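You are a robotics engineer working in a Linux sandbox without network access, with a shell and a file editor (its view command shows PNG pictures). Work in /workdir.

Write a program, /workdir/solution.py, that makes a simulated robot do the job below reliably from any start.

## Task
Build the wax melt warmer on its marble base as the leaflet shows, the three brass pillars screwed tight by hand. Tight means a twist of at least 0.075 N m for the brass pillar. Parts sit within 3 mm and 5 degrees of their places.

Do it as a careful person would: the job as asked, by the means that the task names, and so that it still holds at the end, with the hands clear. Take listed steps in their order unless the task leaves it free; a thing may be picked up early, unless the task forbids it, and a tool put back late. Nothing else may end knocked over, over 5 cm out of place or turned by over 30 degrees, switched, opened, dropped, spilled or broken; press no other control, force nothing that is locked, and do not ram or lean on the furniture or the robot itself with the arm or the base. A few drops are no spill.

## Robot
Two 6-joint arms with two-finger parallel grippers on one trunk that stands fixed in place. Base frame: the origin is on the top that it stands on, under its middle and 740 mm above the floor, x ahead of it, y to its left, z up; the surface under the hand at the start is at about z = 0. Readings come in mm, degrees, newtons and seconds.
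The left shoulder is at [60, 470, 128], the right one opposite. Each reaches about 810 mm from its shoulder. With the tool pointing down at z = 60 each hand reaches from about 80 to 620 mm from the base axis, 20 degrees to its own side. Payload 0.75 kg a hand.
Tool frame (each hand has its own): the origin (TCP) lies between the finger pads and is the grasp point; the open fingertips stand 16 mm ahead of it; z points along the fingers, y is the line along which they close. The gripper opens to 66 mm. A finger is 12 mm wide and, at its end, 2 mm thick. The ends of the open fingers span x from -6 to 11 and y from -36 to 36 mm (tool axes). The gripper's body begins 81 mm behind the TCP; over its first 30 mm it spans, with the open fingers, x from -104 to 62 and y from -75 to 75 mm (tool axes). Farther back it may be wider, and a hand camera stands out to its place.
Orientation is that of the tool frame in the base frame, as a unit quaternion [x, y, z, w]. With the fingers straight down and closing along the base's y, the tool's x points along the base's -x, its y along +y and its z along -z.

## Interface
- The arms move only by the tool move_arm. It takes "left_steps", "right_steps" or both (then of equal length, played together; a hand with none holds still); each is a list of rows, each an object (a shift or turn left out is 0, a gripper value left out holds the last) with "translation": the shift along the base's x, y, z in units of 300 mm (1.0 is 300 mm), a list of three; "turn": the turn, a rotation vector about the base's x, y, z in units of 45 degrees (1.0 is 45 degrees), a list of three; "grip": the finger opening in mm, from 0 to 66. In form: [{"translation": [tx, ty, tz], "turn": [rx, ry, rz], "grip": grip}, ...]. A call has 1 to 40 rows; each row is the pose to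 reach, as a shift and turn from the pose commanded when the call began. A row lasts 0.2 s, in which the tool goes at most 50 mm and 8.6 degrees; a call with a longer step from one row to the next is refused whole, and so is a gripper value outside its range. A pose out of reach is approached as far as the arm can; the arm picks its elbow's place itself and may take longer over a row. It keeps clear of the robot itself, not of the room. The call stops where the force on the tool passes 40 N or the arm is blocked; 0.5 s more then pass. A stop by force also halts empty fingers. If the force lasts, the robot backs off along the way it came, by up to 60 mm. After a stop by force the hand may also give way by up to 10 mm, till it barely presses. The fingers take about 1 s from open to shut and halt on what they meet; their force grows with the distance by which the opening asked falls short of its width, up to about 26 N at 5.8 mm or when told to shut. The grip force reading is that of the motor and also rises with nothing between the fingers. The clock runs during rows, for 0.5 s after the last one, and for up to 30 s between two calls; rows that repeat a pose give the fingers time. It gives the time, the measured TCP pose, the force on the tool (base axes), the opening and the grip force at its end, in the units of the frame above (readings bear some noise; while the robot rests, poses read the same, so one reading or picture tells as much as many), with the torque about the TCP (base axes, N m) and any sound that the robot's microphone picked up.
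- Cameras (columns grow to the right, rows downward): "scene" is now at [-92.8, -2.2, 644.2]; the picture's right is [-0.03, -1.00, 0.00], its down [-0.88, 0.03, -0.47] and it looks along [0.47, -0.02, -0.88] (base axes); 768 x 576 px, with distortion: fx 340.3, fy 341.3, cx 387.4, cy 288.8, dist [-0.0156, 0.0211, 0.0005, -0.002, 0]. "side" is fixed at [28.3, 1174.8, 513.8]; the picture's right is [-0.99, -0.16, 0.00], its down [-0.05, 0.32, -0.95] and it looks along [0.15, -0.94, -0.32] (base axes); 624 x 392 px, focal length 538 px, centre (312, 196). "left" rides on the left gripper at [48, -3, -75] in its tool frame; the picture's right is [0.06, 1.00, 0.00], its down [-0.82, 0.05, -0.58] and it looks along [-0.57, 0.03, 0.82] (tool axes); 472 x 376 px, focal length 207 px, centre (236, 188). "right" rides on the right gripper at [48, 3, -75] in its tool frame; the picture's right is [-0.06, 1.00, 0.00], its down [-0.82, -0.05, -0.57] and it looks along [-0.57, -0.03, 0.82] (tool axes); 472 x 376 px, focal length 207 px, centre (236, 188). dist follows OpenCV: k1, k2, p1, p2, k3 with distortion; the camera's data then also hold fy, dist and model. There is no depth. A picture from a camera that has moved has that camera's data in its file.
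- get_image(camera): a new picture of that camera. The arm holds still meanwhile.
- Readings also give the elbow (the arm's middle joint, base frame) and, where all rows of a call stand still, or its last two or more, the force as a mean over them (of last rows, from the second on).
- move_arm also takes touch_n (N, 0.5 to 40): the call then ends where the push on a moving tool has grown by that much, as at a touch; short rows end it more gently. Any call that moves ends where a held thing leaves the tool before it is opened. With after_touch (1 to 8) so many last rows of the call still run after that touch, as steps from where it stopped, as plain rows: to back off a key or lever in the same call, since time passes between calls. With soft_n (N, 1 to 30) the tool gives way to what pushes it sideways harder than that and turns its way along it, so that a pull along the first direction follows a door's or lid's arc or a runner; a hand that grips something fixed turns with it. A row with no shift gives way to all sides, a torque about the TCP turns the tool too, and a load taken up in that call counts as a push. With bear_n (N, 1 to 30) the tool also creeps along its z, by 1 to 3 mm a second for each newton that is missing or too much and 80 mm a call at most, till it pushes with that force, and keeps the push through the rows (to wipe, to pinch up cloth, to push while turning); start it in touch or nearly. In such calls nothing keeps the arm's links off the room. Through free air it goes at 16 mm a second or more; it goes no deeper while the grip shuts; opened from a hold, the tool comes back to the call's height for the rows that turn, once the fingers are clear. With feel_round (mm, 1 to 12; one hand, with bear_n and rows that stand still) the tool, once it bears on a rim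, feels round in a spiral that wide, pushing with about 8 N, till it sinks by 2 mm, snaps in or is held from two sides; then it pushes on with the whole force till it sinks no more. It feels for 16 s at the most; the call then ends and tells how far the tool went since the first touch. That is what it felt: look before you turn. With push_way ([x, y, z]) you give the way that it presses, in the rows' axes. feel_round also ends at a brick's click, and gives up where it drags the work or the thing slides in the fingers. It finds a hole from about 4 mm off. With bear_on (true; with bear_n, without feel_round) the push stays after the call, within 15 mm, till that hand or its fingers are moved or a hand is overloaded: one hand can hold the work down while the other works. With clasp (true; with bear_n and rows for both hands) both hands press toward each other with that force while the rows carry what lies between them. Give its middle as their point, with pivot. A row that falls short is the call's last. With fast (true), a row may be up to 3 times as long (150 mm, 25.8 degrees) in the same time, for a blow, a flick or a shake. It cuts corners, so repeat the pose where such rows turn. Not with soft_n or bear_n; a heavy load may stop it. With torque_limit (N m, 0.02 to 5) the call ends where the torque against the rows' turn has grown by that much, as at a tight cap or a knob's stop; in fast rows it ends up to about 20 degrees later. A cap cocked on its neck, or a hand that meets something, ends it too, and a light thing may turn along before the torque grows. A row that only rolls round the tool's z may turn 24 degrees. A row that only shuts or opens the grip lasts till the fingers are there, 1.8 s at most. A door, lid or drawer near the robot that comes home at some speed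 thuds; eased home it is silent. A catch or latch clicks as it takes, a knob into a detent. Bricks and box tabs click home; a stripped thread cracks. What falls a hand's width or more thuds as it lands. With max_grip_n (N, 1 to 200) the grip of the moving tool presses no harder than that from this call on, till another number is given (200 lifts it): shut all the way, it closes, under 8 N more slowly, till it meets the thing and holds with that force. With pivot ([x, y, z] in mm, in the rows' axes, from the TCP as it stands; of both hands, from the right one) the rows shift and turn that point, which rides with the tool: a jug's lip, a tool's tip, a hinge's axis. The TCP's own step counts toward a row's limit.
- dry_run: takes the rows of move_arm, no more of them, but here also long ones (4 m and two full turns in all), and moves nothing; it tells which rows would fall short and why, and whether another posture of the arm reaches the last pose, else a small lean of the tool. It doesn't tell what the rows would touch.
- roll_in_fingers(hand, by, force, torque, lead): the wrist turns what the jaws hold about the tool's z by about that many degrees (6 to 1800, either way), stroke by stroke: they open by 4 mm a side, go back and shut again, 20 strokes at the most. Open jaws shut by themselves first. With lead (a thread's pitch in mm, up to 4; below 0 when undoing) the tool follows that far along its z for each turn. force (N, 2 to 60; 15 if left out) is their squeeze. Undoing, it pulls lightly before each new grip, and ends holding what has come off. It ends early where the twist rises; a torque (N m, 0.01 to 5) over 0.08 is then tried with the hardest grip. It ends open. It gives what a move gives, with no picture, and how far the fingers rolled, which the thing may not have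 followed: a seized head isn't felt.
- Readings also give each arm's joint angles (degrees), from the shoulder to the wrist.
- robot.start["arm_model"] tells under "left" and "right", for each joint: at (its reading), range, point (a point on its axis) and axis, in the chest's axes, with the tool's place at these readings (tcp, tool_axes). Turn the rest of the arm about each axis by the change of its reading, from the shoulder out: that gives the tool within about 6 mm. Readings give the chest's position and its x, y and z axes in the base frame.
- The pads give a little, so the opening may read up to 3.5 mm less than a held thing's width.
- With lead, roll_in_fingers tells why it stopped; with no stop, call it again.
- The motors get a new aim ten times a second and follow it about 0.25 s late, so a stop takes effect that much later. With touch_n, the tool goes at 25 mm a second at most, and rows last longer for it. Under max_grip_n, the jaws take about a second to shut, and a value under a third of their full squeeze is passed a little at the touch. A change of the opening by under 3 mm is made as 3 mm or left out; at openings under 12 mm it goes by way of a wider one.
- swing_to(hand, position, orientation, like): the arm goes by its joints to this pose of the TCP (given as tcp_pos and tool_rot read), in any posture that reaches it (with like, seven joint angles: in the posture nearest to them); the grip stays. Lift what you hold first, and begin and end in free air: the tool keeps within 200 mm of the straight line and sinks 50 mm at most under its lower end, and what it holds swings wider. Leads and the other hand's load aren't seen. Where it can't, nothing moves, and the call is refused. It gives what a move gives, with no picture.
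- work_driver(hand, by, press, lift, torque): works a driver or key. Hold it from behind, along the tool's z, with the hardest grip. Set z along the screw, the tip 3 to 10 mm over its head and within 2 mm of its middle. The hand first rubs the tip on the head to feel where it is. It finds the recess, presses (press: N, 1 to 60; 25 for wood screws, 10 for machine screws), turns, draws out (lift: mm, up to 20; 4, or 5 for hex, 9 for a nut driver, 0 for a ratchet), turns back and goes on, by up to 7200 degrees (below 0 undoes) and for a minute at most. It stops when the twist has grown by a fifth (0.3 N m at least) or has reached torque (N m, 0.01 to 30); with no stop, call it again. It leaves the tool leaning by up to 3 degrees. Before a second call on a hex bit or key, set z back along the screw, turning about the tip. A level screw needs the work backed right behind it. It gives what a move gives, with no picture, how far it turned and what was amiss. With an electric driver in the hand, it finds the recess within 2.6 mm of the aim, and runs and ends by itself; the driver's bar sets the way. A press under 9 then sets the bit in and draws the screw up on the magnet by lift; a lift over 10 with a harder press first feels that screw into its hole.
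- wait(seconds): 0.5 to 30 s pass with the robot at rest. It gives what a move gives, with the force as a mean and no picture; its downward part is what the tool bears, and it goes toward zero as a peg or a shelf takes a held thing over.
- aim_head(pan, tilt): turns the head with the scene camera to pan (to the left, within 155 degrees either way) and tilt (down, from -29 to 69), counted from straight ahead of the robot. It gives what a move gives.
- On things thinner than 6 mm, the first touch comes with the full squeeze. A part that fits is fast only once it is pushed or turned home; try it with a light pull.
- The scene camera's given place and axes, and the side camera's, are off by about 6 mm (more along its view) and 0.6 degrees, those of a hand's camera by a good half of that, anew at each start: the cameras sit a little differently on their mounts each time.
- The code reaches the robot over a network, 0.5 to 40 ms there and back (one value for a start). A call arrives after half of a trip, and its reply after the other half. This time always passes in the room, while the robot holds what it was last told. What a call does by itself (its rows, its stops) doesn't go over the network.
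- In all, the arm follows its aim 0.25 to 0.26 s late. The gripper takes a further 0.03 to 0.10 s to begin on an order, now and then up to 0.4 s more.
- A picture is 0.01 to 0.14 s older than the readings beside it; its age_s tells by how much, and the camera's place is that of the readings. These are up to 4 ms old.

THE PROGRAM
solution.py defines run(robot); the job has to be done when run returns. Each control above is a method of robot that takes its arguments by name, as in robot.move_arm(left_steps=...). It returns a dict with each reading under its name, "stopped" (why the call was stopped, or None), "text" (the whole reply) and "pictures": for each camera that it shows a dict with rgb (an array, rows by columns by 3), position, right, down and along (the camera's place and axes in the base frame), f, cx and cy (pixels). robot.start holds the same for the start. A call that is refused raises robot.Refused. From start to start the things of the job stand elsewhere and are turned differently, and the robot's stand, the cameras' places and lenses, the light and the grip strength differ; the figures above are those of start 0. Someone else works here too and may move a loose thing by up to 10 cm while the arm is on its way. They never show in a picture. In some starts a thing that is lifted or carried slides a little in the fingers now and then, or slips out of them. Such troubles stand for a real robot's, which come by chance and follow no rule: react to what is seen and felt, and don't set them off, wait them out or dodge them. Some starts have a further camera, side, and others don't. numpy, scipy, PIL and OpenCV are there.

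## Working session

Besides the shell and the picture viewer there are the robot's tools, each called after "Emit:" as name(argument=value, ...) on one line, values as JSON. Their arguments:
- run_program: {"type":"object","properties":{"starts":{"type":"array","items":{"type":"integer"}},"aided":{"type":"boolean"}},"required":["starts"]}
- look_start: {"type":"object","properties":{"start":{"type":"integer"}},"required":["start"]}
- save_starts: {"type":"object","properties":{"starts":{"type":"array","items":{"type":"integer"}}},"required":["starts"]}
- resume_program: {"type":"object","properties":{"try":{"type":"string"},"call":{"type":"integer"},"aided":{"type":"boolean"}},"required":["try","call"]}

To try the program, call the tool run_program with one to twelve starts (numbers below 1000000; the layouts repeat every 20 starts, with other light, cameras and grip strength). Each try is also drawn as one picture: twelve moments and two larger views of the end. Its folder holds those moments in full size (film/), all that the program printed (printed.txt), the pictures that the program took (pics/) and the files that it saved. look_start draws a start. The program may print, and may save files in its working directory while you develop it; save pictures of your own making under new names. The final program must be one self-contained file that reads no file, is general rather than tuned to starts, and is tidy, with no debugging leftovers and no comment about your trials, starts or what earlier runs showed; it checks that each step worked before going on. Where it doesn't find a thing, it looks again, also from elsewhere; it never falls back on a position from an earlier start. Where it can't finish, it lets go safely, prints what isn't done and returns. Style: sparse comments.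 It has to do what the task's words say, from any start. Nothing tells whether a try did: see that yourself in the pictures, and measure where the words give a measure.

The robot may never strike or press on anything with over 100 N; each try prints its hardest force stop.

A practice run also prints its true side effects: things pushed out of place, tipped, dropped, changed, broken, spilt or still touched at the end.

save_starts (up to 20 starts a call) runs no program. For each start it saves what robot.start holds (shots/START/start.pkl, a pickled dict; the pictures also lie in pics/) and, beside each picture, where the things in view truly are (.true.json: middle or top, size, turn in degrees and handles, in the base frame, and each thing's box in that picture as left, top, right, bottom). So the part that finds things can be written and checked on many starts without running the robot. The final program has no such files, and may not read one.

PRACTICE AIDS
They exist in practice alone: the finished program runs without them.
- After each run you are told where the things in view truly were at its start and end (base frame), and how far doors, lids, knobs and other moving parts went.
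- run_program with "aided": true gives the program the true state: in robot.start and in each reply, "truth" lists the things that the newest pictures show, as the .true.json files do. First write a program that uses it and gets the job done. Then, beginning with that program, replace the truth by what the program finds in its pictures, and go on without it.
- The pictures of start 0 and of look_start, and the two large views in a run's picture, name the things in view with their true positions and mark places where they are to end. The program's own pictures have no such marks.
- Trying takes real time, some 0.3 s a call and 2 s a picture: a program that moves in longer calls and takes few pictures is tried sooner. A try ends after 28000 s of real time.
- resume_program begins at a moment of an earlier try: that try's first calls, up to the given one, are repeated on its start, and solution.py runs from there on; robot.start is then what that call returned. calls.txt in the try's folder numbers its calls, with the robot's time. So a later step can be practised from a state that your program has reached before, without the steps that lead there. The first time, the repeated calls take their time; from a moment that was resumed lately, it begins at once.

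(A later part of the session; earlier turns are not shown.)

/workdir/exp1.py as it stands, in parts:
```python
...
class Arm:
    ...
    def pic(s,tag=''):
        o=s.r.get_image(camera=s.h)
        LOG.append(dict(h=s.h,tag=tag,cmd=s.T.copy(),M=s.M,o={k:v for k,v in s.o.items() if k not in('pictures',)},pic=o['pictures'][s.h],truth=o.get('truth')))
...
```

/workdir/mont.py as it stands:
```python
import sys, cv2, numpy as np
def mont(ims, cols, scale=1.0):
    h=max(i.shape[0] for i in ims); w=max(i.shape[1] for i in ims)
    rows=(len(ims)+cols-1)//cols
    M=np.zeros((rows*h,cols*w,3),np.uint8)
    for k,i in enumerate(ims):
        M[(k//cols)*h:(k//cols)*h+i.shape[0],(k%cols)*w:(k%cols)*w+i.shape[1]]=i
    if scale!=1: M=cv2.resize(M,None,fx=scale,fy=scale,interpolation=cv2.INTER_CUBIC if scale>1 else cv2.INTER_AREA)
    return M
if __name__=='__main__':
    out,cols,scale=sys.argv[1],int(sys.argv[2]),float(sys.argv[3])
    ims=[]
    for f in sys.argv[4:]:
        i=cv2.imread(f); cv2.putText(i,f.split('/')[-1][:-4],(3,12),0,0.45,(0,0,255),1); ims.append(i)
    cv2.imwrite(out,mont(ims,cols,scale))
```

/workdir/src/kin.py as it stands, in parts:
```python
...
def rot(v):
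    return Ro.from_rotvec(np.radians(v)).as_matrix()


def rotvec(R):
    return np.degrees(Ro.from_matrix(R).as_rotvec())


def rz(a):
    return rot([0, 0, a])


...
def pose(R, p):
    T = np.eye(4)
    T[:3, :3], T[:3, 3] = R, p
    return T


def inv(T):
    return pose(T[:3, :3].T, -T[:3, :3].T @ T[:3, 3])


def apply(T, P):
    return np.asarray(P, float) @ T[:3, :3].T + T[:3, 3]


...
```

View /workdir/v/a.png

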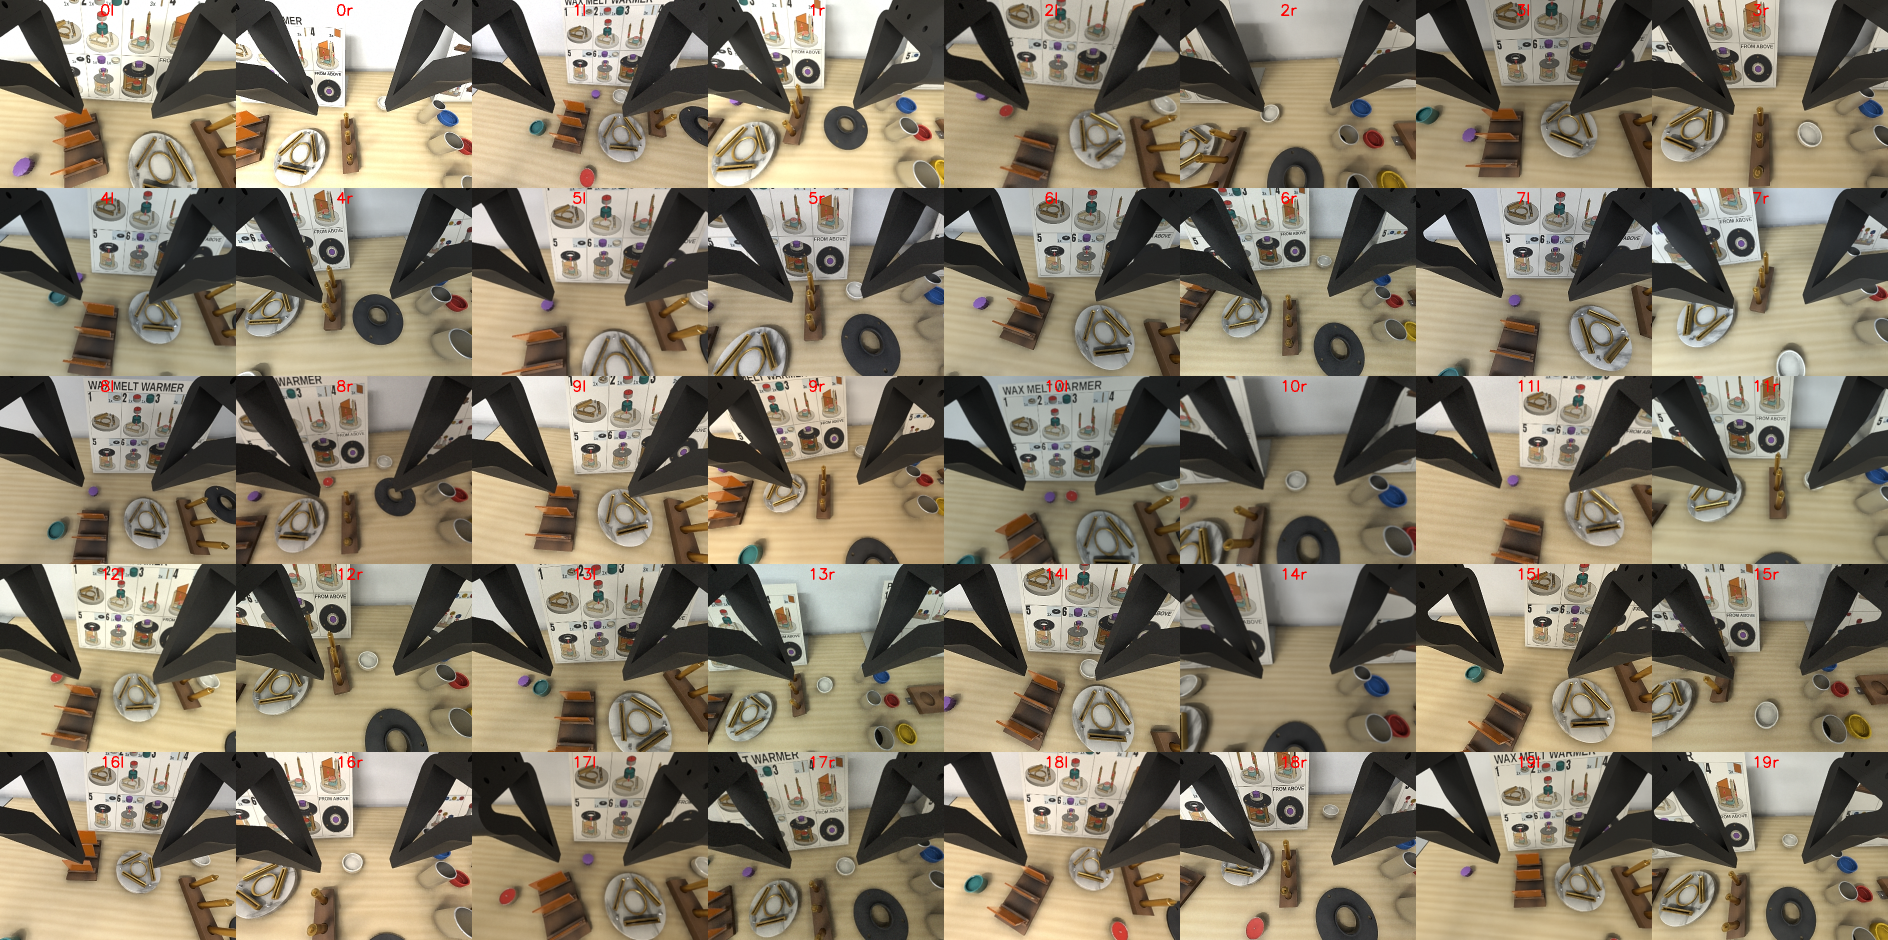

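View /workdir/v/b.png

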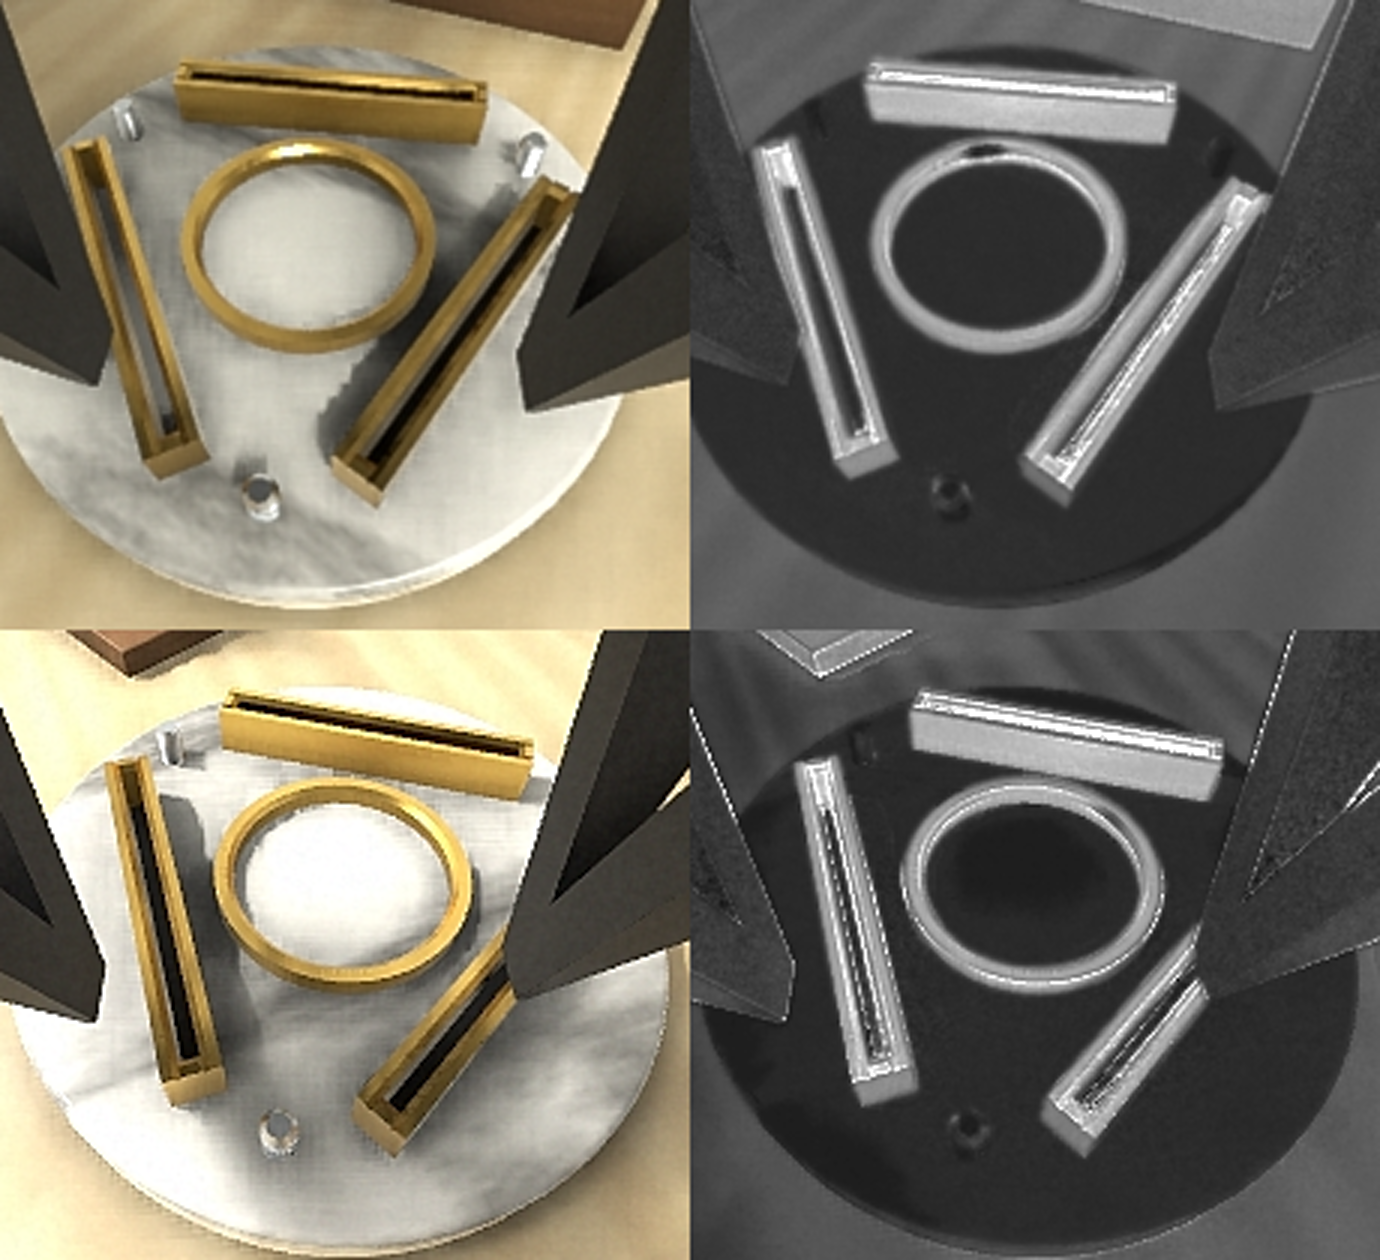

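```bash
cd /workdir; cat > trk.py <<'E'
import numpy as np, cv2
from src.kin import *
from scipy.ndimage import map_coordinates

TINTS = dict(brass=(0, 1, -1, 0), marble=(0, -1, 1, 0), teal=(-1, 1, 0, 0), red=(1, -1, 0, 0), purple=(0.3, -1, 0.7, 0),
             amber=(0.8, -0.4, -0.4, 0), wood=(1, -1, 0, -0.4), black=(0, 0, 0, -0.6), white=(-0.3, -0.7, 1, 0.3), light=(0,0,0,0.6))

class View:
    def __init__(s, pic, T=None):
        rgb = np.asarray(pic['rgb'])
        s.f, s.c = np.array([pic['f'], pic.get('fy', pic['f'])]), np.array([pic['cx'], pic['cy']]) - 0.5
        if 'dist' in pic:
            K = np.array([[s.f[0], 0, s.c[0]], [0, s.f[1], s.c[1]], [0, 0, 1]])
            rgb = cv2.undistort(rgb, K, np.array(pic['dist'], float))
        s.rgb = rgb
        R = Ro.from_matrix(np.array([pic['right'], pic['down'], pic['along']]).T).as_matrix()
        s.T = pose(R, pic['position']) if T is None else T
        s.blind = np.zeros(rgb.shape[:2], np.uint8)
        s.maps = {}
    def tint(s, name, blur=0.6):
        if (name, blur) not in s.maps:
            x = cv2.GaussianBlur(s.rgb.astype(np.float32), (0, 0), 0.6)
            y = x.mean(2, keepdims=True) + 12
            w = np.array(TINTS[name], np.float32)
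            m = (x / y) @ w[:3] + np.log(y[..., 0]) * w[3]
            s.maps[name, blur] = cv2.GaussianBlur(m, (0, 0), blur) if blur > 0.6 else m
        return s.maps[name, blur]
    def pix(s, C):
        return C[..., :2] / np.maximum(C[..., 2:], 1) * s.f + s.c

def circle(r, z, at=(0, 0), n=48):
    a = np.arange(n) * 2 * np.pi / n
    r = r * (1 + (np.pi / n) ** 2 / 3)
    return np.c_[at[0] + r * np.cos(a), at[1] + r * np.sin(a), np.full(n, z)]
def lathe(profile, at=(0, 0), n=48):
    return np.vstack([circle(r, z, at, n) for r, z in profile])
def box(x, y, z):
    return np.array([[a, b, c] for a in x for b in y for c in z], float)

def sample(m, uv):
    sh=uv.shape[:-1]
    return map_coordinates(m, [uv[...,1].ravel(), uv[...,0].ravel()], order=1, mode='nearest').reshape(sh)

def inside(poly, uv, margin=0):
    e = np.roll(poly, -1, 0) - poly
    n = np.c_[e[:, 1], -e[:, 0]] / (np.linalg.norm(e, axis=1, keepdims=True) + 1e-9)
    return (uv @ n.T - (poly * n).sum(1)).max(1) < margin

# a shape: (name, tint, points, sign, hidden by names, seen through names)
def contour(view, shapes, C, gap=3.0):
    hulls = {}
    for sh in shapes:
        uv = view.pix(apply(C, sh['P']))
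        k = cv2.convexHull(uv.astype(np.float32), returnPoints=False)[:, 0]
        hulls[sh['name']] = (uv[k], k)
    out = []
    for j,sh in enumerate(shapes):
        if not sh.get('tint'): continue
        poly, k = hulls[sh['name']]
        e = np.roll(poly, -1, 0) - poly
        ln = np.linalg.norm(e, axis=1)+1e-9
        cum = np.r_[0, np.cumsum(ln)]
        t = np.arange(gap / 2, min(cum[-1],4000), gap)
        i = np.searchsorted(cum, t) - 1
        a = (t - cum[i]) / ln[i]
        n = np.c_[e[i, 1], -e[i, 0]] / ln[i, None]
        k0, k1 = k[i], np.roll(k, -1)[i]
        P = sh['P'][k0] * (1 - a[:, None]) + sh['P'][k1] * a[:, None]
        uv = view.pix(apply(C, P))
        h, w = view.blind.shape
        ok = (uv[:, 0] > 3) & (uv[:, 0] < w - 4) & (uv[:, 1] > 3) & (uv[:, 1] < h - 4)
        ok[ok] = view.blind[uv[ok, 1].round().astype(int), uv[ok, 0].round().astype(int)] == 0
        for o in sh.get('behind', ()):
            ok &= ~inside(hulls[o][0], uv, 2)
        for o in sh.get('within', ()):
            ok &= inside(hulls[o][0], uv, 0)
        out.append(dict(j=j,tint=sh['tint'], P=P[ok], n=n[ok] * sh.get('sign', 1), k0=k0[ok], k1=k1[ok], a=a[ok], uv=uv[ok]))
    return out

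def edges(view, c, reach):
    t = np.arange(-reach - 1.5, reach + 1.6, 0.5)
    n = c['n']
    tan = n[:, ::-1] * [1, -1]
    pts = c['uv'][:, None] + t[None, :, None] * n[:, None]
    m = view.tint(c['tint'])
    prof = sum(sample(m, pts + s * tan[:, None]) for s in (-1, 0, 1)) / 3
    g = prof[:, :-4] - prof[:, 4:]
    t = t[2:-2]
    peak = (g[:, 1:-1] >= g[:, :-2]) & (g[:, 1:-1] > g[:, 2:])
    i = np.argmax(peak * np.sqrt(np.clip(g[:, 1:-1], 0, None)) * (1 - 0.5 * (t[1:-1] / reach) ** 2), 1) + 1
    r = np.arange(len(i))
    a, b, d = g[r, i - 1], g[r, i], g[r, i + 1]
    off = t[i] + 0.25 * np.clip((a - d) / np.minimum(a - 2 * b + d, -1e-6), -1, 1)
    return off, b * peak[r, i - 1]

def search(view, shapes, T, radius, step, yaws=(0,), blur=1.5):
    g = np.arange(-radius, radius + 0.1, step)
    D = np.array([[x, y, 0] for x in g for y in g])
    best = (-1, None)
    W = inv(view.T)
    for yaw in yaws:
        T1 = T @ pose(rz(yaw), [0, 0, 0])
        tot, cnt = 0, 0
        for c in contour(view, shapes, W @ T1, 6):
            uv = view.pix(apply(W @ T1, c['P'])[None] + (D @ W[:3, :3].T)[:, None])
            m = view.tint(c['tint'], blur)
            gr = sample(m, uv - c['n'] * blur) - sample(m, uv + c['n'] * blur)
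            tot = tot + np.clip(gr / 0.15, -0.5, 1).sum(1)
            cnt += len(c['P'])
        i = np.argmax(tot)
        if tot[i] / cnt > best[0]:
            best = (tot[i] / cnt, pose(T1[:3, :3], T1[:3, 3] + D[i]))
    return best

def fit(view, shapes, C, reaches=(6, 5, 4, 3, 2, 2), sig=(20, 20, 20, 5, 5, 5)):
    x = np.zeros(7)
    C0 = C
    Wp = np.diag(1 / np.array(list(sig)+[1.0]) ** 2)
    for reach in reaches:
        C = C0 @ pose(rot(x[3:6]), x[:3])
        cs = [c for c in contour(view, shapes, C) if len(c['P'])]
        E = [edges(view, c, reach) for c in cs]
        off, st = np.concatenate([e[0] for e in E]), np.concatenate([e[1] for e in E])
        P, n, uv = (np.vstack([c[k] for c in cs]) for k in ('P', 'n', 'uv'))
        br=np.concatenate([np.full(len(c['P']),c['tint']=='brass') for c in cs])
        res = lambda x: ((view.pix(apply(C0 @ pose(rot(x[3:6]), x[:3]), P)) - uv) * n).sum(1) - off + x[6]*br
        J = np.array([(res(x + d * 0.01) - res(x)) / 0.01 for d in np.eye(7)]).T
        for it in range(3):
            r = res(x)
            w = np.clip(st / 0.1, 0, 1) * (st > 0.03) / (1 + (r / (0.25 * reach)) ** 2) ** 2
            H = J.T @ (J * w[:, None]) + Wp
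            x = x - np.linalg.solve(H, J.T @ (w * r) + Wp @ x)
    r = res(x)
    good = (st > 0.03) & (abs(r) < 1)
    return C0 @ pose(rot(x[3:6]), x[:3]), dict(q=good.mean(), n=good.sum(), rms=r[good].std(), cs=cs, E=E, w=w, grow=x[6],cov=np.linalg.inv(H))

def draw(view, shapes, C, k=3, crop=True, pad=15):
    im = cv2.resize(view.rgb[..., ::-1], None, fx=k, fy=k, interpolation=cv2.INTER_CUBIC)
    U=[]
    for c in contour(view, shapes, C):
        for u in c['uv']:
            cv2.circle(im, tuple(((u + .5) * k - .5).round().astype(int).tolist()), 1, (255, 0, 0), -1); U.append(u)
    if crop and U:
        U=np.array(U); a=np.maximum((U.min(0)-pad)*k,0).astype(int); b=((U.max(0)+pad)*k).astype(int)
        im=im[a[1]:b[1],a[0]:b[0]]
    return np.ascontiguousarray(im[::-1, ::-1])

def dark_mask(view):
    g=cv2.GaussianBlur(view.rgb,(0,0),1).max(2)
    m=(g<np.percentile(g,35)*1.0+20).astype(np.uint8)
    m=cv2.morphologyEx(m,cv2.MORPH_OPEN,np.ones((7,7)))
    n,lab=cv2.connectedComponents(m)
    keep=[l for l in set(lab[-1]) if l]
    return cv2.dilate(np.isin(lab,keep).astype(np.uint8),np.ones((7,7)))
E
cat > geo_base.py <<'E'
from trk import *
import pickle
from mont import mont
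from scipy.optimize import least_squares
np.set_printoptions(suppress=True,linewidth=200,precision=2)
G=dict(h=18,ch=1.0,a=36,L=37.5,W=4.5,ro=27.5,ri=24,rh=23,ri2=25.5)
def base(G):
    S=[]
    ch=['c0','c1','c2']
    for k in range(3):
        S.append(dict(name=ch[k],tint='brass',P=box((G['a']-G['W'],G['a']+G['W']),(-G['L'],G['L']),(G['h'],30))@rz(60+120*k).T,behind=[c for c in ch if c!=ch[k]]+['ring']))
    S.append(dict(name='ring',tint='brass',P=lathe([(G['ro'],G['h']),(G['ro'],G['rh'])]),behind=ch))
    S.append(dict(name='in0',tint='brass',sign=-1,P=circle(G['ri'],G['h']),behind=ch,within=['in1']))
    S.append(dict(name='in1',tint='brass',sign=-1,P=circle(G['ri2'],G['rh']),behind=ch,within=['in0']))
    S.append(dict(name='disc',tint='marble',P=lathe([(70,0),(70,G['h']-G['ch']),(70-G['ch'],G['h'])]),behind=ch))
    return S
if __name__=='__main__':
    L=pickle.load(open('runs/003_start0/log.pkl','rb'))
    P=[e for e in L if 'pic' in e]
    V=[];C=[]
    B=pose(rz(-10),[308,-23,0])
    idx=list(range(19))+list(range(24,43))
    for k in idx:
        v=View(P[k]['pic']); v.blind=dark_mask(v); V.append(v)
        s,T=search(v,base(G),B,45,3,(-6,-3,0,3,6))
        c,info=fit(v,base(G),inv(v.T)@T); C.append(c)
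    keys=list(G)
    for rnd in range(5):
        I=[]
        for i,v in enumerate(V):
            C[i],info=fit(v,base(G),C[i],(3,2,2)); I.append(info)
        # linearised joint fit with poses marginalised
        HH=np.eye(len(keys))*0.1; gg=np.zeros(len(keys))
        for i,v in enumerate(V[:19]):
            info=I[i]; cs=info['cs']
            def res(Gx,x):
                S=base(Gx); out=[]
                for c,e in zip(cs,info['E']):
                    Q=S[c['j']]['P']; p=Q[c['k0']]*(1-c['a'][:,None])+Q[c['k1']]*c['a'][:,None]
                    out.append(((v.pix(apply(C[i]@pose(rot(x[3:6]),x[:3]),p))-c['uv'])*c['n']).sum(1)-e[0]+(x[6]+info['grow'])*(c['tint']=='brass'))
                return np.concatenate(out)
            r=res(G,np.zeros(7)); w=info['w']
            Jx=np.array([(res(G,d*.01)-r)/.01 for d in np.eye(7)]).T
            Jg=np.array([(res({**G,k:G[k]+.01},np.zeros(7))-r)/.01 for k in keys]).T
            A=np.linalg.inv(Jx.T@(Jx*w[:,None])+np.diag([0]*6+[30])); Bm=Jg.T@(Jx*w[:,None])
            gx=Jx.T@(w*r); gx[6]+=30*info['grow']
            HH+=Jg.T@(Jg*w[:,None])-Bm@A@Bm.T; gg+=Jg.T@(w*r)-Bm@A@gx
        d=-np.linalg.solve(HH,gg)
        G={k:G[k]+x for k,x in zip(keys,d)}
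        print({k:round(float(x),2) for k,x in G.items()},np.mean([i['q'] for i in I]).round(3),np.mean([i['rms'] for i in I]).round(3))
    for i,k in enumerate(idx):
        Tt=B@inv(C[i]); Tn=V[i].T
        print(k,'q %.2f rms %.2f grow %.2f'%(I[i]['q'],I[i]['rms'],I[i]['grow']),'dpos',Tt[:3,3]-Tn[:3,3],'drot',rotvec(Tt[:3,:3]@Tn[:3,:3].T),'sd',np.sqrt(np.diag(I[i]['cov']))[:6]*.3)
    cv2.imwrite('v/a.png',mont([draw(V[i],base(G),C[i]) for i in (9,11,15,29)],2))
    pickle.dump((idx,C,G),open('base_fit.pkl','wb'))
E
time python3 geo_base.py
```

```text
{'h': 18.32, 'ch': 0.87, 'a': 36.15, 'L': 37.36, 'W': 4.27, 'ro': 27.33, 'ri': 23.95, 'rh': 23.1, 'ri2': 25.42} 0.636 0.368
{'h': 18.52, 'ch': 0.91, 'a': 36.24, 'L': 37.28, 'W': 4.12, 'ro': 27.2, 'ri': 23.84, 'rh': 23.22, 'ri2': 25.27} 0.656 0.368
{'h': 18.71, 'ch': 1.04, 'a': 36.31, 'L': 37.21, 'W': 4.01, 'ro': 27.07, 'ri': 23.73, 'rh': 23.44, 'ri2': 25.12} 0.672 0.356
{'h': 18.85, 'ch': 1.16, 'a': 36.38, 'L': 37.17, 'W': 3.9, 'ro': 26.95, 'ri': 23.67, 'rh': 23.65, 'ri2': 25.0} 0.683 0.349
{'h': 18.87, 'ch': 1.26, 'a': 36.45, 'L': 37.12, 'W': 3.73, 'ro': 26.85, 'ri': 23.64, 'rh': 23.75, 'ri2': 24.89} 0.687 0.341
0 q 0.72 rms 0.32 grow -0.23 dpos [-1.53 -2.11 -3.08] drot [-0.58 -1.81 -2.25] sd [0.03 0.03 0.08 0.13 0.11 0.11]
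1 q 0.69 rms 0.27 grow -0.18 dpos [-3.5  -1.19 -2.11] drot [-1.07 -1.78 -2.55] sd [0.03 0.04 0.08 0.12 0.12 0.11]
2 q 0.66 rms 0.32 grow 0.02 dpos [-3.71 -7.22  0.22] drot [-0.21 -1.48 -7.94] sd [0.03 0.03 0.08 0.12 0.13 0.11]
3 q 0.70 rms 0.33 grow -0.15 dpos [-9.43 -0.33 -1.84] drot [-0.85 -1.79  3.86] sd [0.03 0.03 0.07 0.12 0.11 0.12]
4 q 0.71 rms 0.32 grow -0.26 dpos [-1.4  -1.59 -3.44] drot [-0.72 -1.72 -2.27] sd [0.03 0.03 0.07 0.12 0.12 0.12]
5 q 0.68 rms 0.33 grow 0.08 dpos [-0.6   3.24 -3.11] drot [-0.1  -1.83 -7.63] sd [0.03 0.03 0.06 0.11 0.1  0.13]
6 q 0.62 rms 0.33 grow -0.07 dpos [-3.82 -2.18 -2.5 ] drot [ 0.49 -1.84 -2.56] sd [0.03 0.03 0.07 0.11 0.11 0.1 ]
7 q 0.68 rms 0.34 grow 0.11 dpos [-0.66  2.59 -3.07] drot [-0.07 -1.84 -7.01] sd [0.03 0.03 0.07 0.11 0.11 0.13]
8 q 0.82 rms 0.27 grow -0.06 dpos [-1.09 -3.47 -2.12] drot [-0.13 -1.66 -2.55] sd [0.02 0.02 0.05 0.09 0.1  0.13]
9 q 0.76 rms 0.30 grow -0.11 dpos [-6.79 -7.63 -2.18] drot [ 0.06 -1.7   3.57] sd [0.02 0.02 0.04 0.07 0.08 0.17]
10 q 0.78 rms 0.27 grow -0.11 dpos [-1.36 -4.21 -1.92] drot [ 0.09 -1.82 -2.7 ] sd [0.02 0.02 0.03 0.06 0.06 0.08]
11 q 0.77 rms 0.32 grow 0.08 dpos [-9.11 -8.29 -2.92] drot [-0.23 -1.75  3.88] sd [0.03 0.02 0.05 0.06 0.07 0.22]
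12 q 0.72 rms 0.34 grow 0.00 dpos [-0.64 -2.5  -2.04] drot [-0.2  -1.59 -2.74] sd [0.05 0.06 0.09 0.09 0.08 0.11]
13 q 0.66 rms 0.38 grow 0.00 dpos [-1.75 -3.66 -3.05] drot [-0.19 -1.75 -2.15] sd [0.1  0.13 0.16 0.13 0.13 0.2 ]
14 q 0.73 rms 0.43 grow -0.28 dpos [ 7.63 -0.5   1.68] drot [ 0.12 -0.13 -3.41] sd [0.15 0.27 0.33 0.17 0.22 0.21]
15 q 0.67 rms 0.34 grow 0.27 dpos [-3.98 -2.4  -2.91] drot [-0.48 -2.08 -2.26] sd [0.2  0.17 0.28 0.19 0.19 0.28]
16 q 0.73 rms 0.34 grow 0.16 dpos [-11.91  -8.15  -3.55] drot [-0.33 -1.95  2.06] sd [0.13 0.14 0.25 0.18 0.17 0.24]
17 q 0.70 rms 0.34 grow -0.01 dpos [-1.68 -2.69 -2.02] drot [-0.22 -2.11 -1.79] sd [0.04 0.05 0.09 0.1  0.1  0.13]
18 q 0.69 rms 0.38 grow -0.10 dpos [ 0.49 -3.76 -0.55] drot [ 0.16 -2.05 -2.48] sd [0.05 0.05 0.07 0.08 0.07 0.09]
24 q 0.69 rms 0.33 grow 0.13 dpos [ 0.89  0.53 -5.96] drot [ 1.13 -4.87  9.87] sd [0.03 0.04 0.08 0.12 0.12 0.13]
25 q 0.66 rms 0.34 grow 0.20 dpos [-7.11 -3.21 -6.56] drot [ 0.66 -4.45 10.63] sd [0.03 0.03 0.08 0.12 0.12 0.16]
26 q 0.69 rms 0.35 grow 0.12 dpos [-7.96 13.9  -4.62] drot [-0.16 -4.23 -2.22] sd [0.03 0.03 0.08 0.12 0.11 0.12]
27 q 0.69 rms 0.34 grow 0.24 dpos [-8.95 -1.43 -7.1 ] drot [ 0.38 -4.79  9.74] sd [0.04 0.03 0.08 0.12 0.11 0.13]
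28 q 0.68 rms 0.32 grow 0.14 dpos [ 0.28  1.16 -5.41] drot [ 1.06 -4.79  9.42] sd [0.03 0.03 0.08 0.12 0.11 0.13]
29 q 0.67 rms 0.33 grow 0.18 dpos [-8.2   8.05 -1.71] drot [ 0.94 -4.57 -2.76] sd [0.03 0.03 0.08 0.13 0.13 0.13]
30 q 0.66 rms 0.29 grow 0.09 dpos [-5.83  8.69  0.85] drot [ 0.69 -4.01 -4.03] sd [0.03 0.03 0.07 0.12 0.13 0.14]
31 q 0.66 rms 0.33 grow 0.19 dpos [-8.2   7.91 -1.69] drot [ 0.82 -4.32 -4.04] sd [0.03 0.03 0.08 0.14 0.15 0.14]
32 q 0.65 rms 0.32 grow 0.17 dpos [-9.73  9.76 -5.46] drot [ 0.42 -4.84 -2.41] sd [0.02 0.02 0.05 0.08 0.08 0.11]
33 q 0.64 rms 0.37 grow 0.15 dpos [-8.94  9.91 -5.17] drot [ 0.42 -4.54 -2.29] sd [0.02 0.02 0.04 0.06 0.06 0.08]
34 q 0.62 rms 0.33 grow 0.07 dpos [-4.36  4.3  -5.63] drot [ 0.86 -4.78  4.45] sd [0.02 0.02 0.03 0.05 0.05 0.07]
35 q 0.73 rms 0.33 grow 0.14 dpos [-4.48  4.38 -5.85] drot [ 1.02 -4.5   3.79] sd [0.03 0.02 0.04 0.07 0.07 0.13]
36 q 0.59 rms 0.35 grow 0.19 dpos [-3.77  4.13 -5.13] drot [ 0.85 -4.52  4.28] sd [0.05 0.07 0.09 0.09 0.09 0.13]
37 q 0.64 rms 0.38 grow 0.15 dpos [ 6.27 -1.   -5.03] drot [ 0.81 -4.76  8.34] sd [0.07 0.19 0.21 0.13 0.13 0.2 ]
38 q 0.67 rms 0.40 grow 0.32 dpos [-1.45  0.58 -5.85] drot [ 1.33 -4.51  5.76] sd [0.14 0.21 0.26 0.18 0.19 0.21]
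39 q 0.70 rms 0.41 grow -0.09 dpos [-4.54  5.75 -0.95] drot [-0.78 -5.14  4.26] sd [0.09 0.3  0.33 0.16 0.17 0.15]
40 q 0.69 rms 0.39 grow 0.43 dpos [-0.36  1.33 -6.45] drot [ 1.41 -4.08  3.77] sd [0.08 0.18 0.25 0.18 0.17 0.19]
41 q 0.66 rms 0.38 grow 0.32 dpos [ 5.56 -0.94 -4.3 ] drot [ 0.84 -5.28  9.46] sd [0.04 0.05 0.09 0.1  0.1  0.14]
42 q 0.65 rms 0.38 grow 0.22 dpos [ 5.61 -0.02 -3.  ] drot [ 0.57 -5.58  9.16] sd [0.03 0.06 0.07 0.08 0.07 0.1 ]
real	0m10.451s
user	0m10.017s
sys	0m0.492s
```

View /workdir/v/a.png

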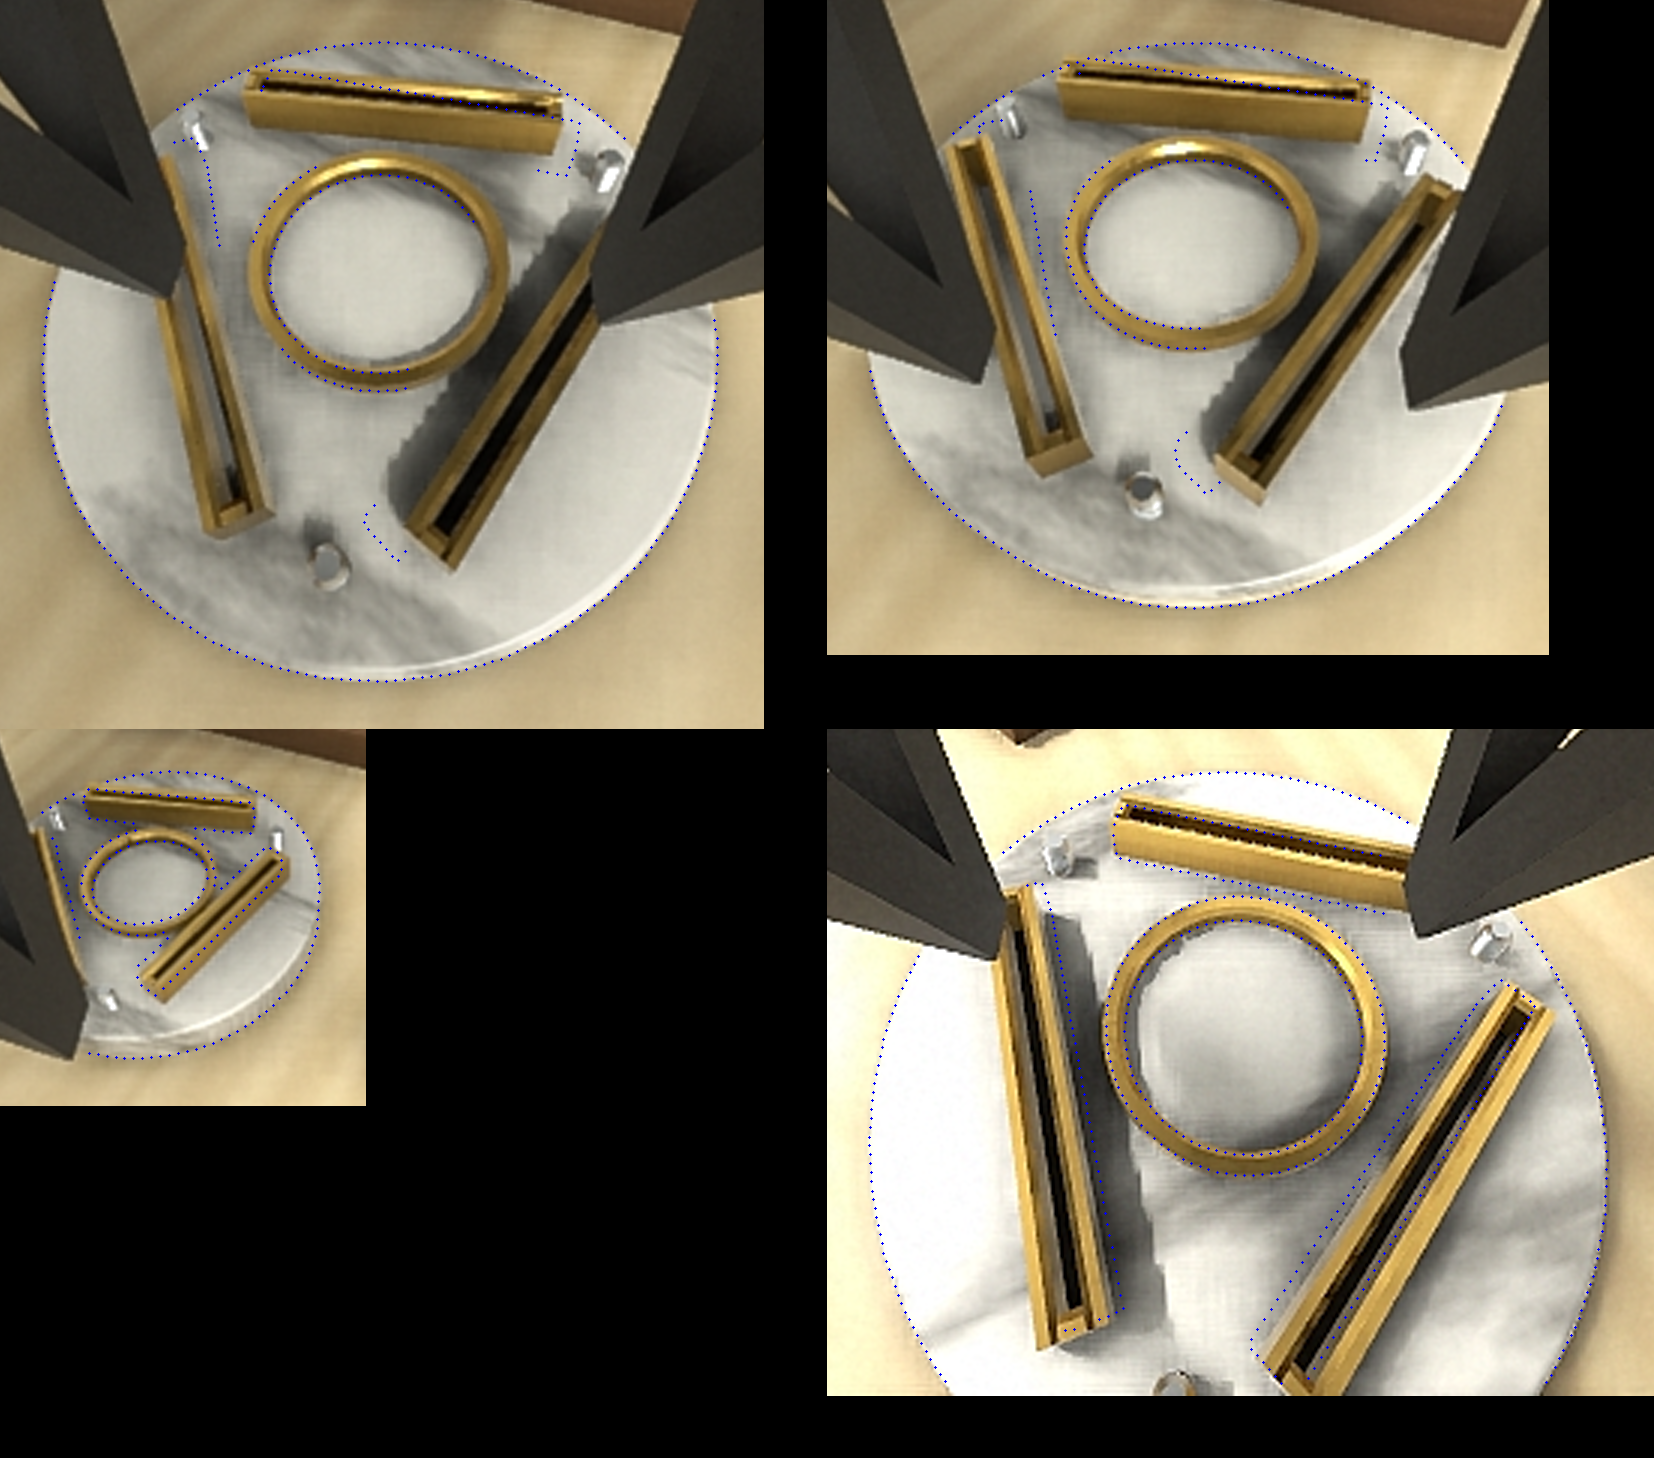

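```bash
cd /workdir; python3 - <<'E'
s=open('trk.py').read()
s=s.replace("m=(g<np.percentile(g,35)*1.0+20).astype(np.uint8)","m=((g<np.percentile(g,30)*1.0+20)&(view.tint('brass')<0.2)).astype(np.uint8)").replace("np.ones((7,7)))\n    n,lab","np.ones((5,5)))\n    n,lab")
open('trk.py','w').write(s)
s=open('geo_base.py').read()
s=s.replace("a=36,L=37.5,W=4.5,ro=27.5,ri=24,rh=23,ri2=25.5","a=40,L=37,W=4.2,ro=27,ri=23.7,rh=23,ri2=25").replace("range(5):","range(10):")
s=s.replace("        print({k","        if rnd%3==0: print({k")
s=s.replace(",'sd',np.sqrt(np.diag(I[i]['cov']))[:6]*.3)",")")
s=s.replace("[draw(V[i],base(G),C[i]) for i in (9,11,15,29)]","[draw(V[i],base(G)+[dict(name='s%d'%k,tint='light',P=lathe([(3,G['h']),(3,26),(2,28)],at=(rz(120*k)@[54,0,0])[:2])) for k in range(3)],C[i],pad=3) for i in (9,11,15,29)]")
open('geo_base.py','w').write(s)
E
python3 geo_base.py
```

```text
{'h': 18.02, 'ch': 1.07, 'a': 39.75, 'L': 36.93, 'W': 4.15, 'ro': 26.83, 'ri': 23.7, 'rh': 23.08, 'ri2': 24.97} 0.806 0.374
{'h': 17.94, 'ch': 1.1, 'a': 39.32, 'L': 37.0, 'W': 4.39, 'ro': 26.78, 'ri': 23.6, 'rh': 23.17, 'ri2': 24.73} 0.877 0.35
{'h': 18.03, 'ch': 1.2, 'a': 39.14, 'L': 37.02, 'W': 4.51, 'ro': 26.75, 'ri': 23.6, 'rh': 23.22, 'ri2': 24.66} 0.886 0.331
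{'h': 18.18, 'ch': 1.36, 'a': 39.06, 'L': 37.03, 'W': 4.59, 'ro': 26.75, 'ri': 23.58, 'rh': 23.23, 'ri2': 24.63} 0.889 0.333
0 q 0.96 rms 0.26 grow -0.05 dpos [-3.21 -2.12 -4.22] drot [-0.59 -2.24 -2.17]
1 q 0.98 rms 0.28 grow -0.12 dpos [-4.76 -1.57 -2.78] drot [-0.94 -2.02 -2.21]
2 q 0.90 rms 0.34 grow 0.09 dpos [-5.78 -1.72 -0.6 ] drot [-0.55 -1.79 -2.25]
3 q 0.99 rms 0.29 grow -0.12 dpos [-4.43 -2.46 -2.33] drot [-0.75 -1.9  -2.17]
4 q 0.95 rms 0.26 grow -0.05 dpos [-2.95 -2.56 -4.24] drot [-0.46 -2.11 -2.22]
5 q 0.89 rms 0.31 grow 0.02 dpos [-1.64 -1.52 -3.87] drot [-0.03 -1.79 -2.51]
6 q 0.93 rms 0.37 grow 0.06 dpos [-3.44 -0.12 -3.03] drot [-0.04 -1.77 -2.47]
7 q 0.87 rms 0.30 grow 0.02 dpos [-1.29 -1.59 -3.76] drot [-0.06 -1.74 -2.49]
8 q 0.92 rms 0.28 grow -0.04 dpos [-2.13 -3.12 -3.4 ] drot [-0.25 -2.01 -2.57]
9 q 0.87 rms 0.34 grow -0.04 dpos [-1.91 -4.02 -3.16] drot [ 0.01 -1.99 -2.75]
10 q 0.95 rms 0.31 grow -0.00 dpos [-1.41 -4.73 -2.67] drot [ 0.25 -1.81 -2.59]
11 q 0.88 rms 0.36 grow 0.02 dpos [-0.49 -4.11 -2.76] drot [ 0.1  -1.53 -2.98]
12 q 0.89 rms 0.34 grow 0.09 dpos [-1.35 -3.68 -2.53] drot [ 0.13 -1.75 -2.63]
13 q 0.93 rms 0.37 grow 0.04 dpos [-1.67 -2.51 -3.98] drot [-0.2  -2.04 -2.73]
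14 q 0.85 rms 0.35 grow -0.11 dpos [-0.54 -3.85  0.18] drot [ 0.68 -1.7  -2.59]
15 q 0.90 rms 0.32 grow 0.09 dpos [-1.12 -3.3  -0.77] drot [ 0.03 -1.49 -2.64]
16 q 0.91 rms 0.33 grow 0.03 dpos [-4.04 -2.02 -4.96] drot [-0.32 -2.52 -2.46]
17 q 0.88 rms 0.32 grow 0.08 dpos [-1.62 -3.81 -2.29] drot [ 0.23 -2.36 -2.47]
18 q 0.94 rms 0.32 grow 0.01 dpos [-0.12 -4.35 -1.2 ] drot [ 0.46 -2.41 -2.85]
24 q 0.86 rms 0.30 grow 0.14 dpos [-4.43  4.24 -6.61] drot [ 0.96 -4.69  3.42]
25 q 0.87 rms 0.33 grow 0.17 dpos [-9.09  5.6  -7.58] drot [ 0.23 -4.58  3.37]
26 q 0.96 rms 0.30 grow 0.09 dpos [-13.17   9.78  -5.77] drot [ 0.02 -4.54  3.56]
27 q 0.87 rms 0.32 grow 0.17 dpos [-9.66  6.12 -7.87] drot [ 0.08 -4.74  3.44]
28 q 0.87 rms 0.31 grow 0.17 dpos [-4.55  5.29 -5.94] drot [ 0.76 -4.67  3.3 ]
29 q 0.86 rms 0.33 grow 0.15 dpos [-2.38  9.29 -2.5 ] drot [ 1.12 -4.36  3.36]
30 q 0.94 rms 0.34 grow 0.08 dpos [-8.61 15.23  0.68] drot [ 0.43 -4.82  3.46]
31 q 0.80 rms 0.36 grow 0.11 dpos [-7.47 16.4  -0.9 ] drot [-0.88 -5.52  3.14]
32 q 0.88 rms 0.35 grow 0.24 dpos [-3.88  5.1  -6.1 ] drot [ 0.76 -4.55  3.68]
33 q 0.84 rms 0.36 grow 0.25 dpos [-3.06  5.11 -5.85] drot [ 0.73 -4.34  4.19]
34 q 0.86 rms 0.38 grow 0.06 dpos [-2.99  4.8  -6.06] drot [ 0.77 -4.19  4.06]
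35 q 0.84 rms 0.36 grow 0.15 dpos [-2.6   4.22 -5.85] drot [ 0.83 -4.12  4.66]
36 q 0.87 rms 0.39 grow 0.09 dpos [-1.87  3.8  -5.59] drot [ 0.96 -4.06  4.44]
37 q 0.82 rms 0.39 grow -0.09 dpos [-2.04  3.9  -4.82] drot [ 0.81 -4.26  4.08]
38 q 0.76 rms 0.31 grow 0.12 dpos [-4.93  7.26 -5.17] drot [ 0.69 -4.5   3.95]
39 q 0.88 rms 0.34 grow -0.05 dpos [-2.15  4.15 -4.21] drot [-0.04 -4.39  3.88]
40 q 0.83 rms 0.40 grow 0.03 dpos [-5.09  7.26 -5.02] drot [ 0.23 -4.82  3.42]
41 q 0.91 rms 0.37 grow 0.16 dpos [-1.58  4.77 -4.33] drot [ 0.52 -4.83  4.04]
42 q 0.88 rms 0.40 grow -0.15 dpos [-2.14  4.5  -3.41] drot [ 0.65 -5.04  3.92]
```

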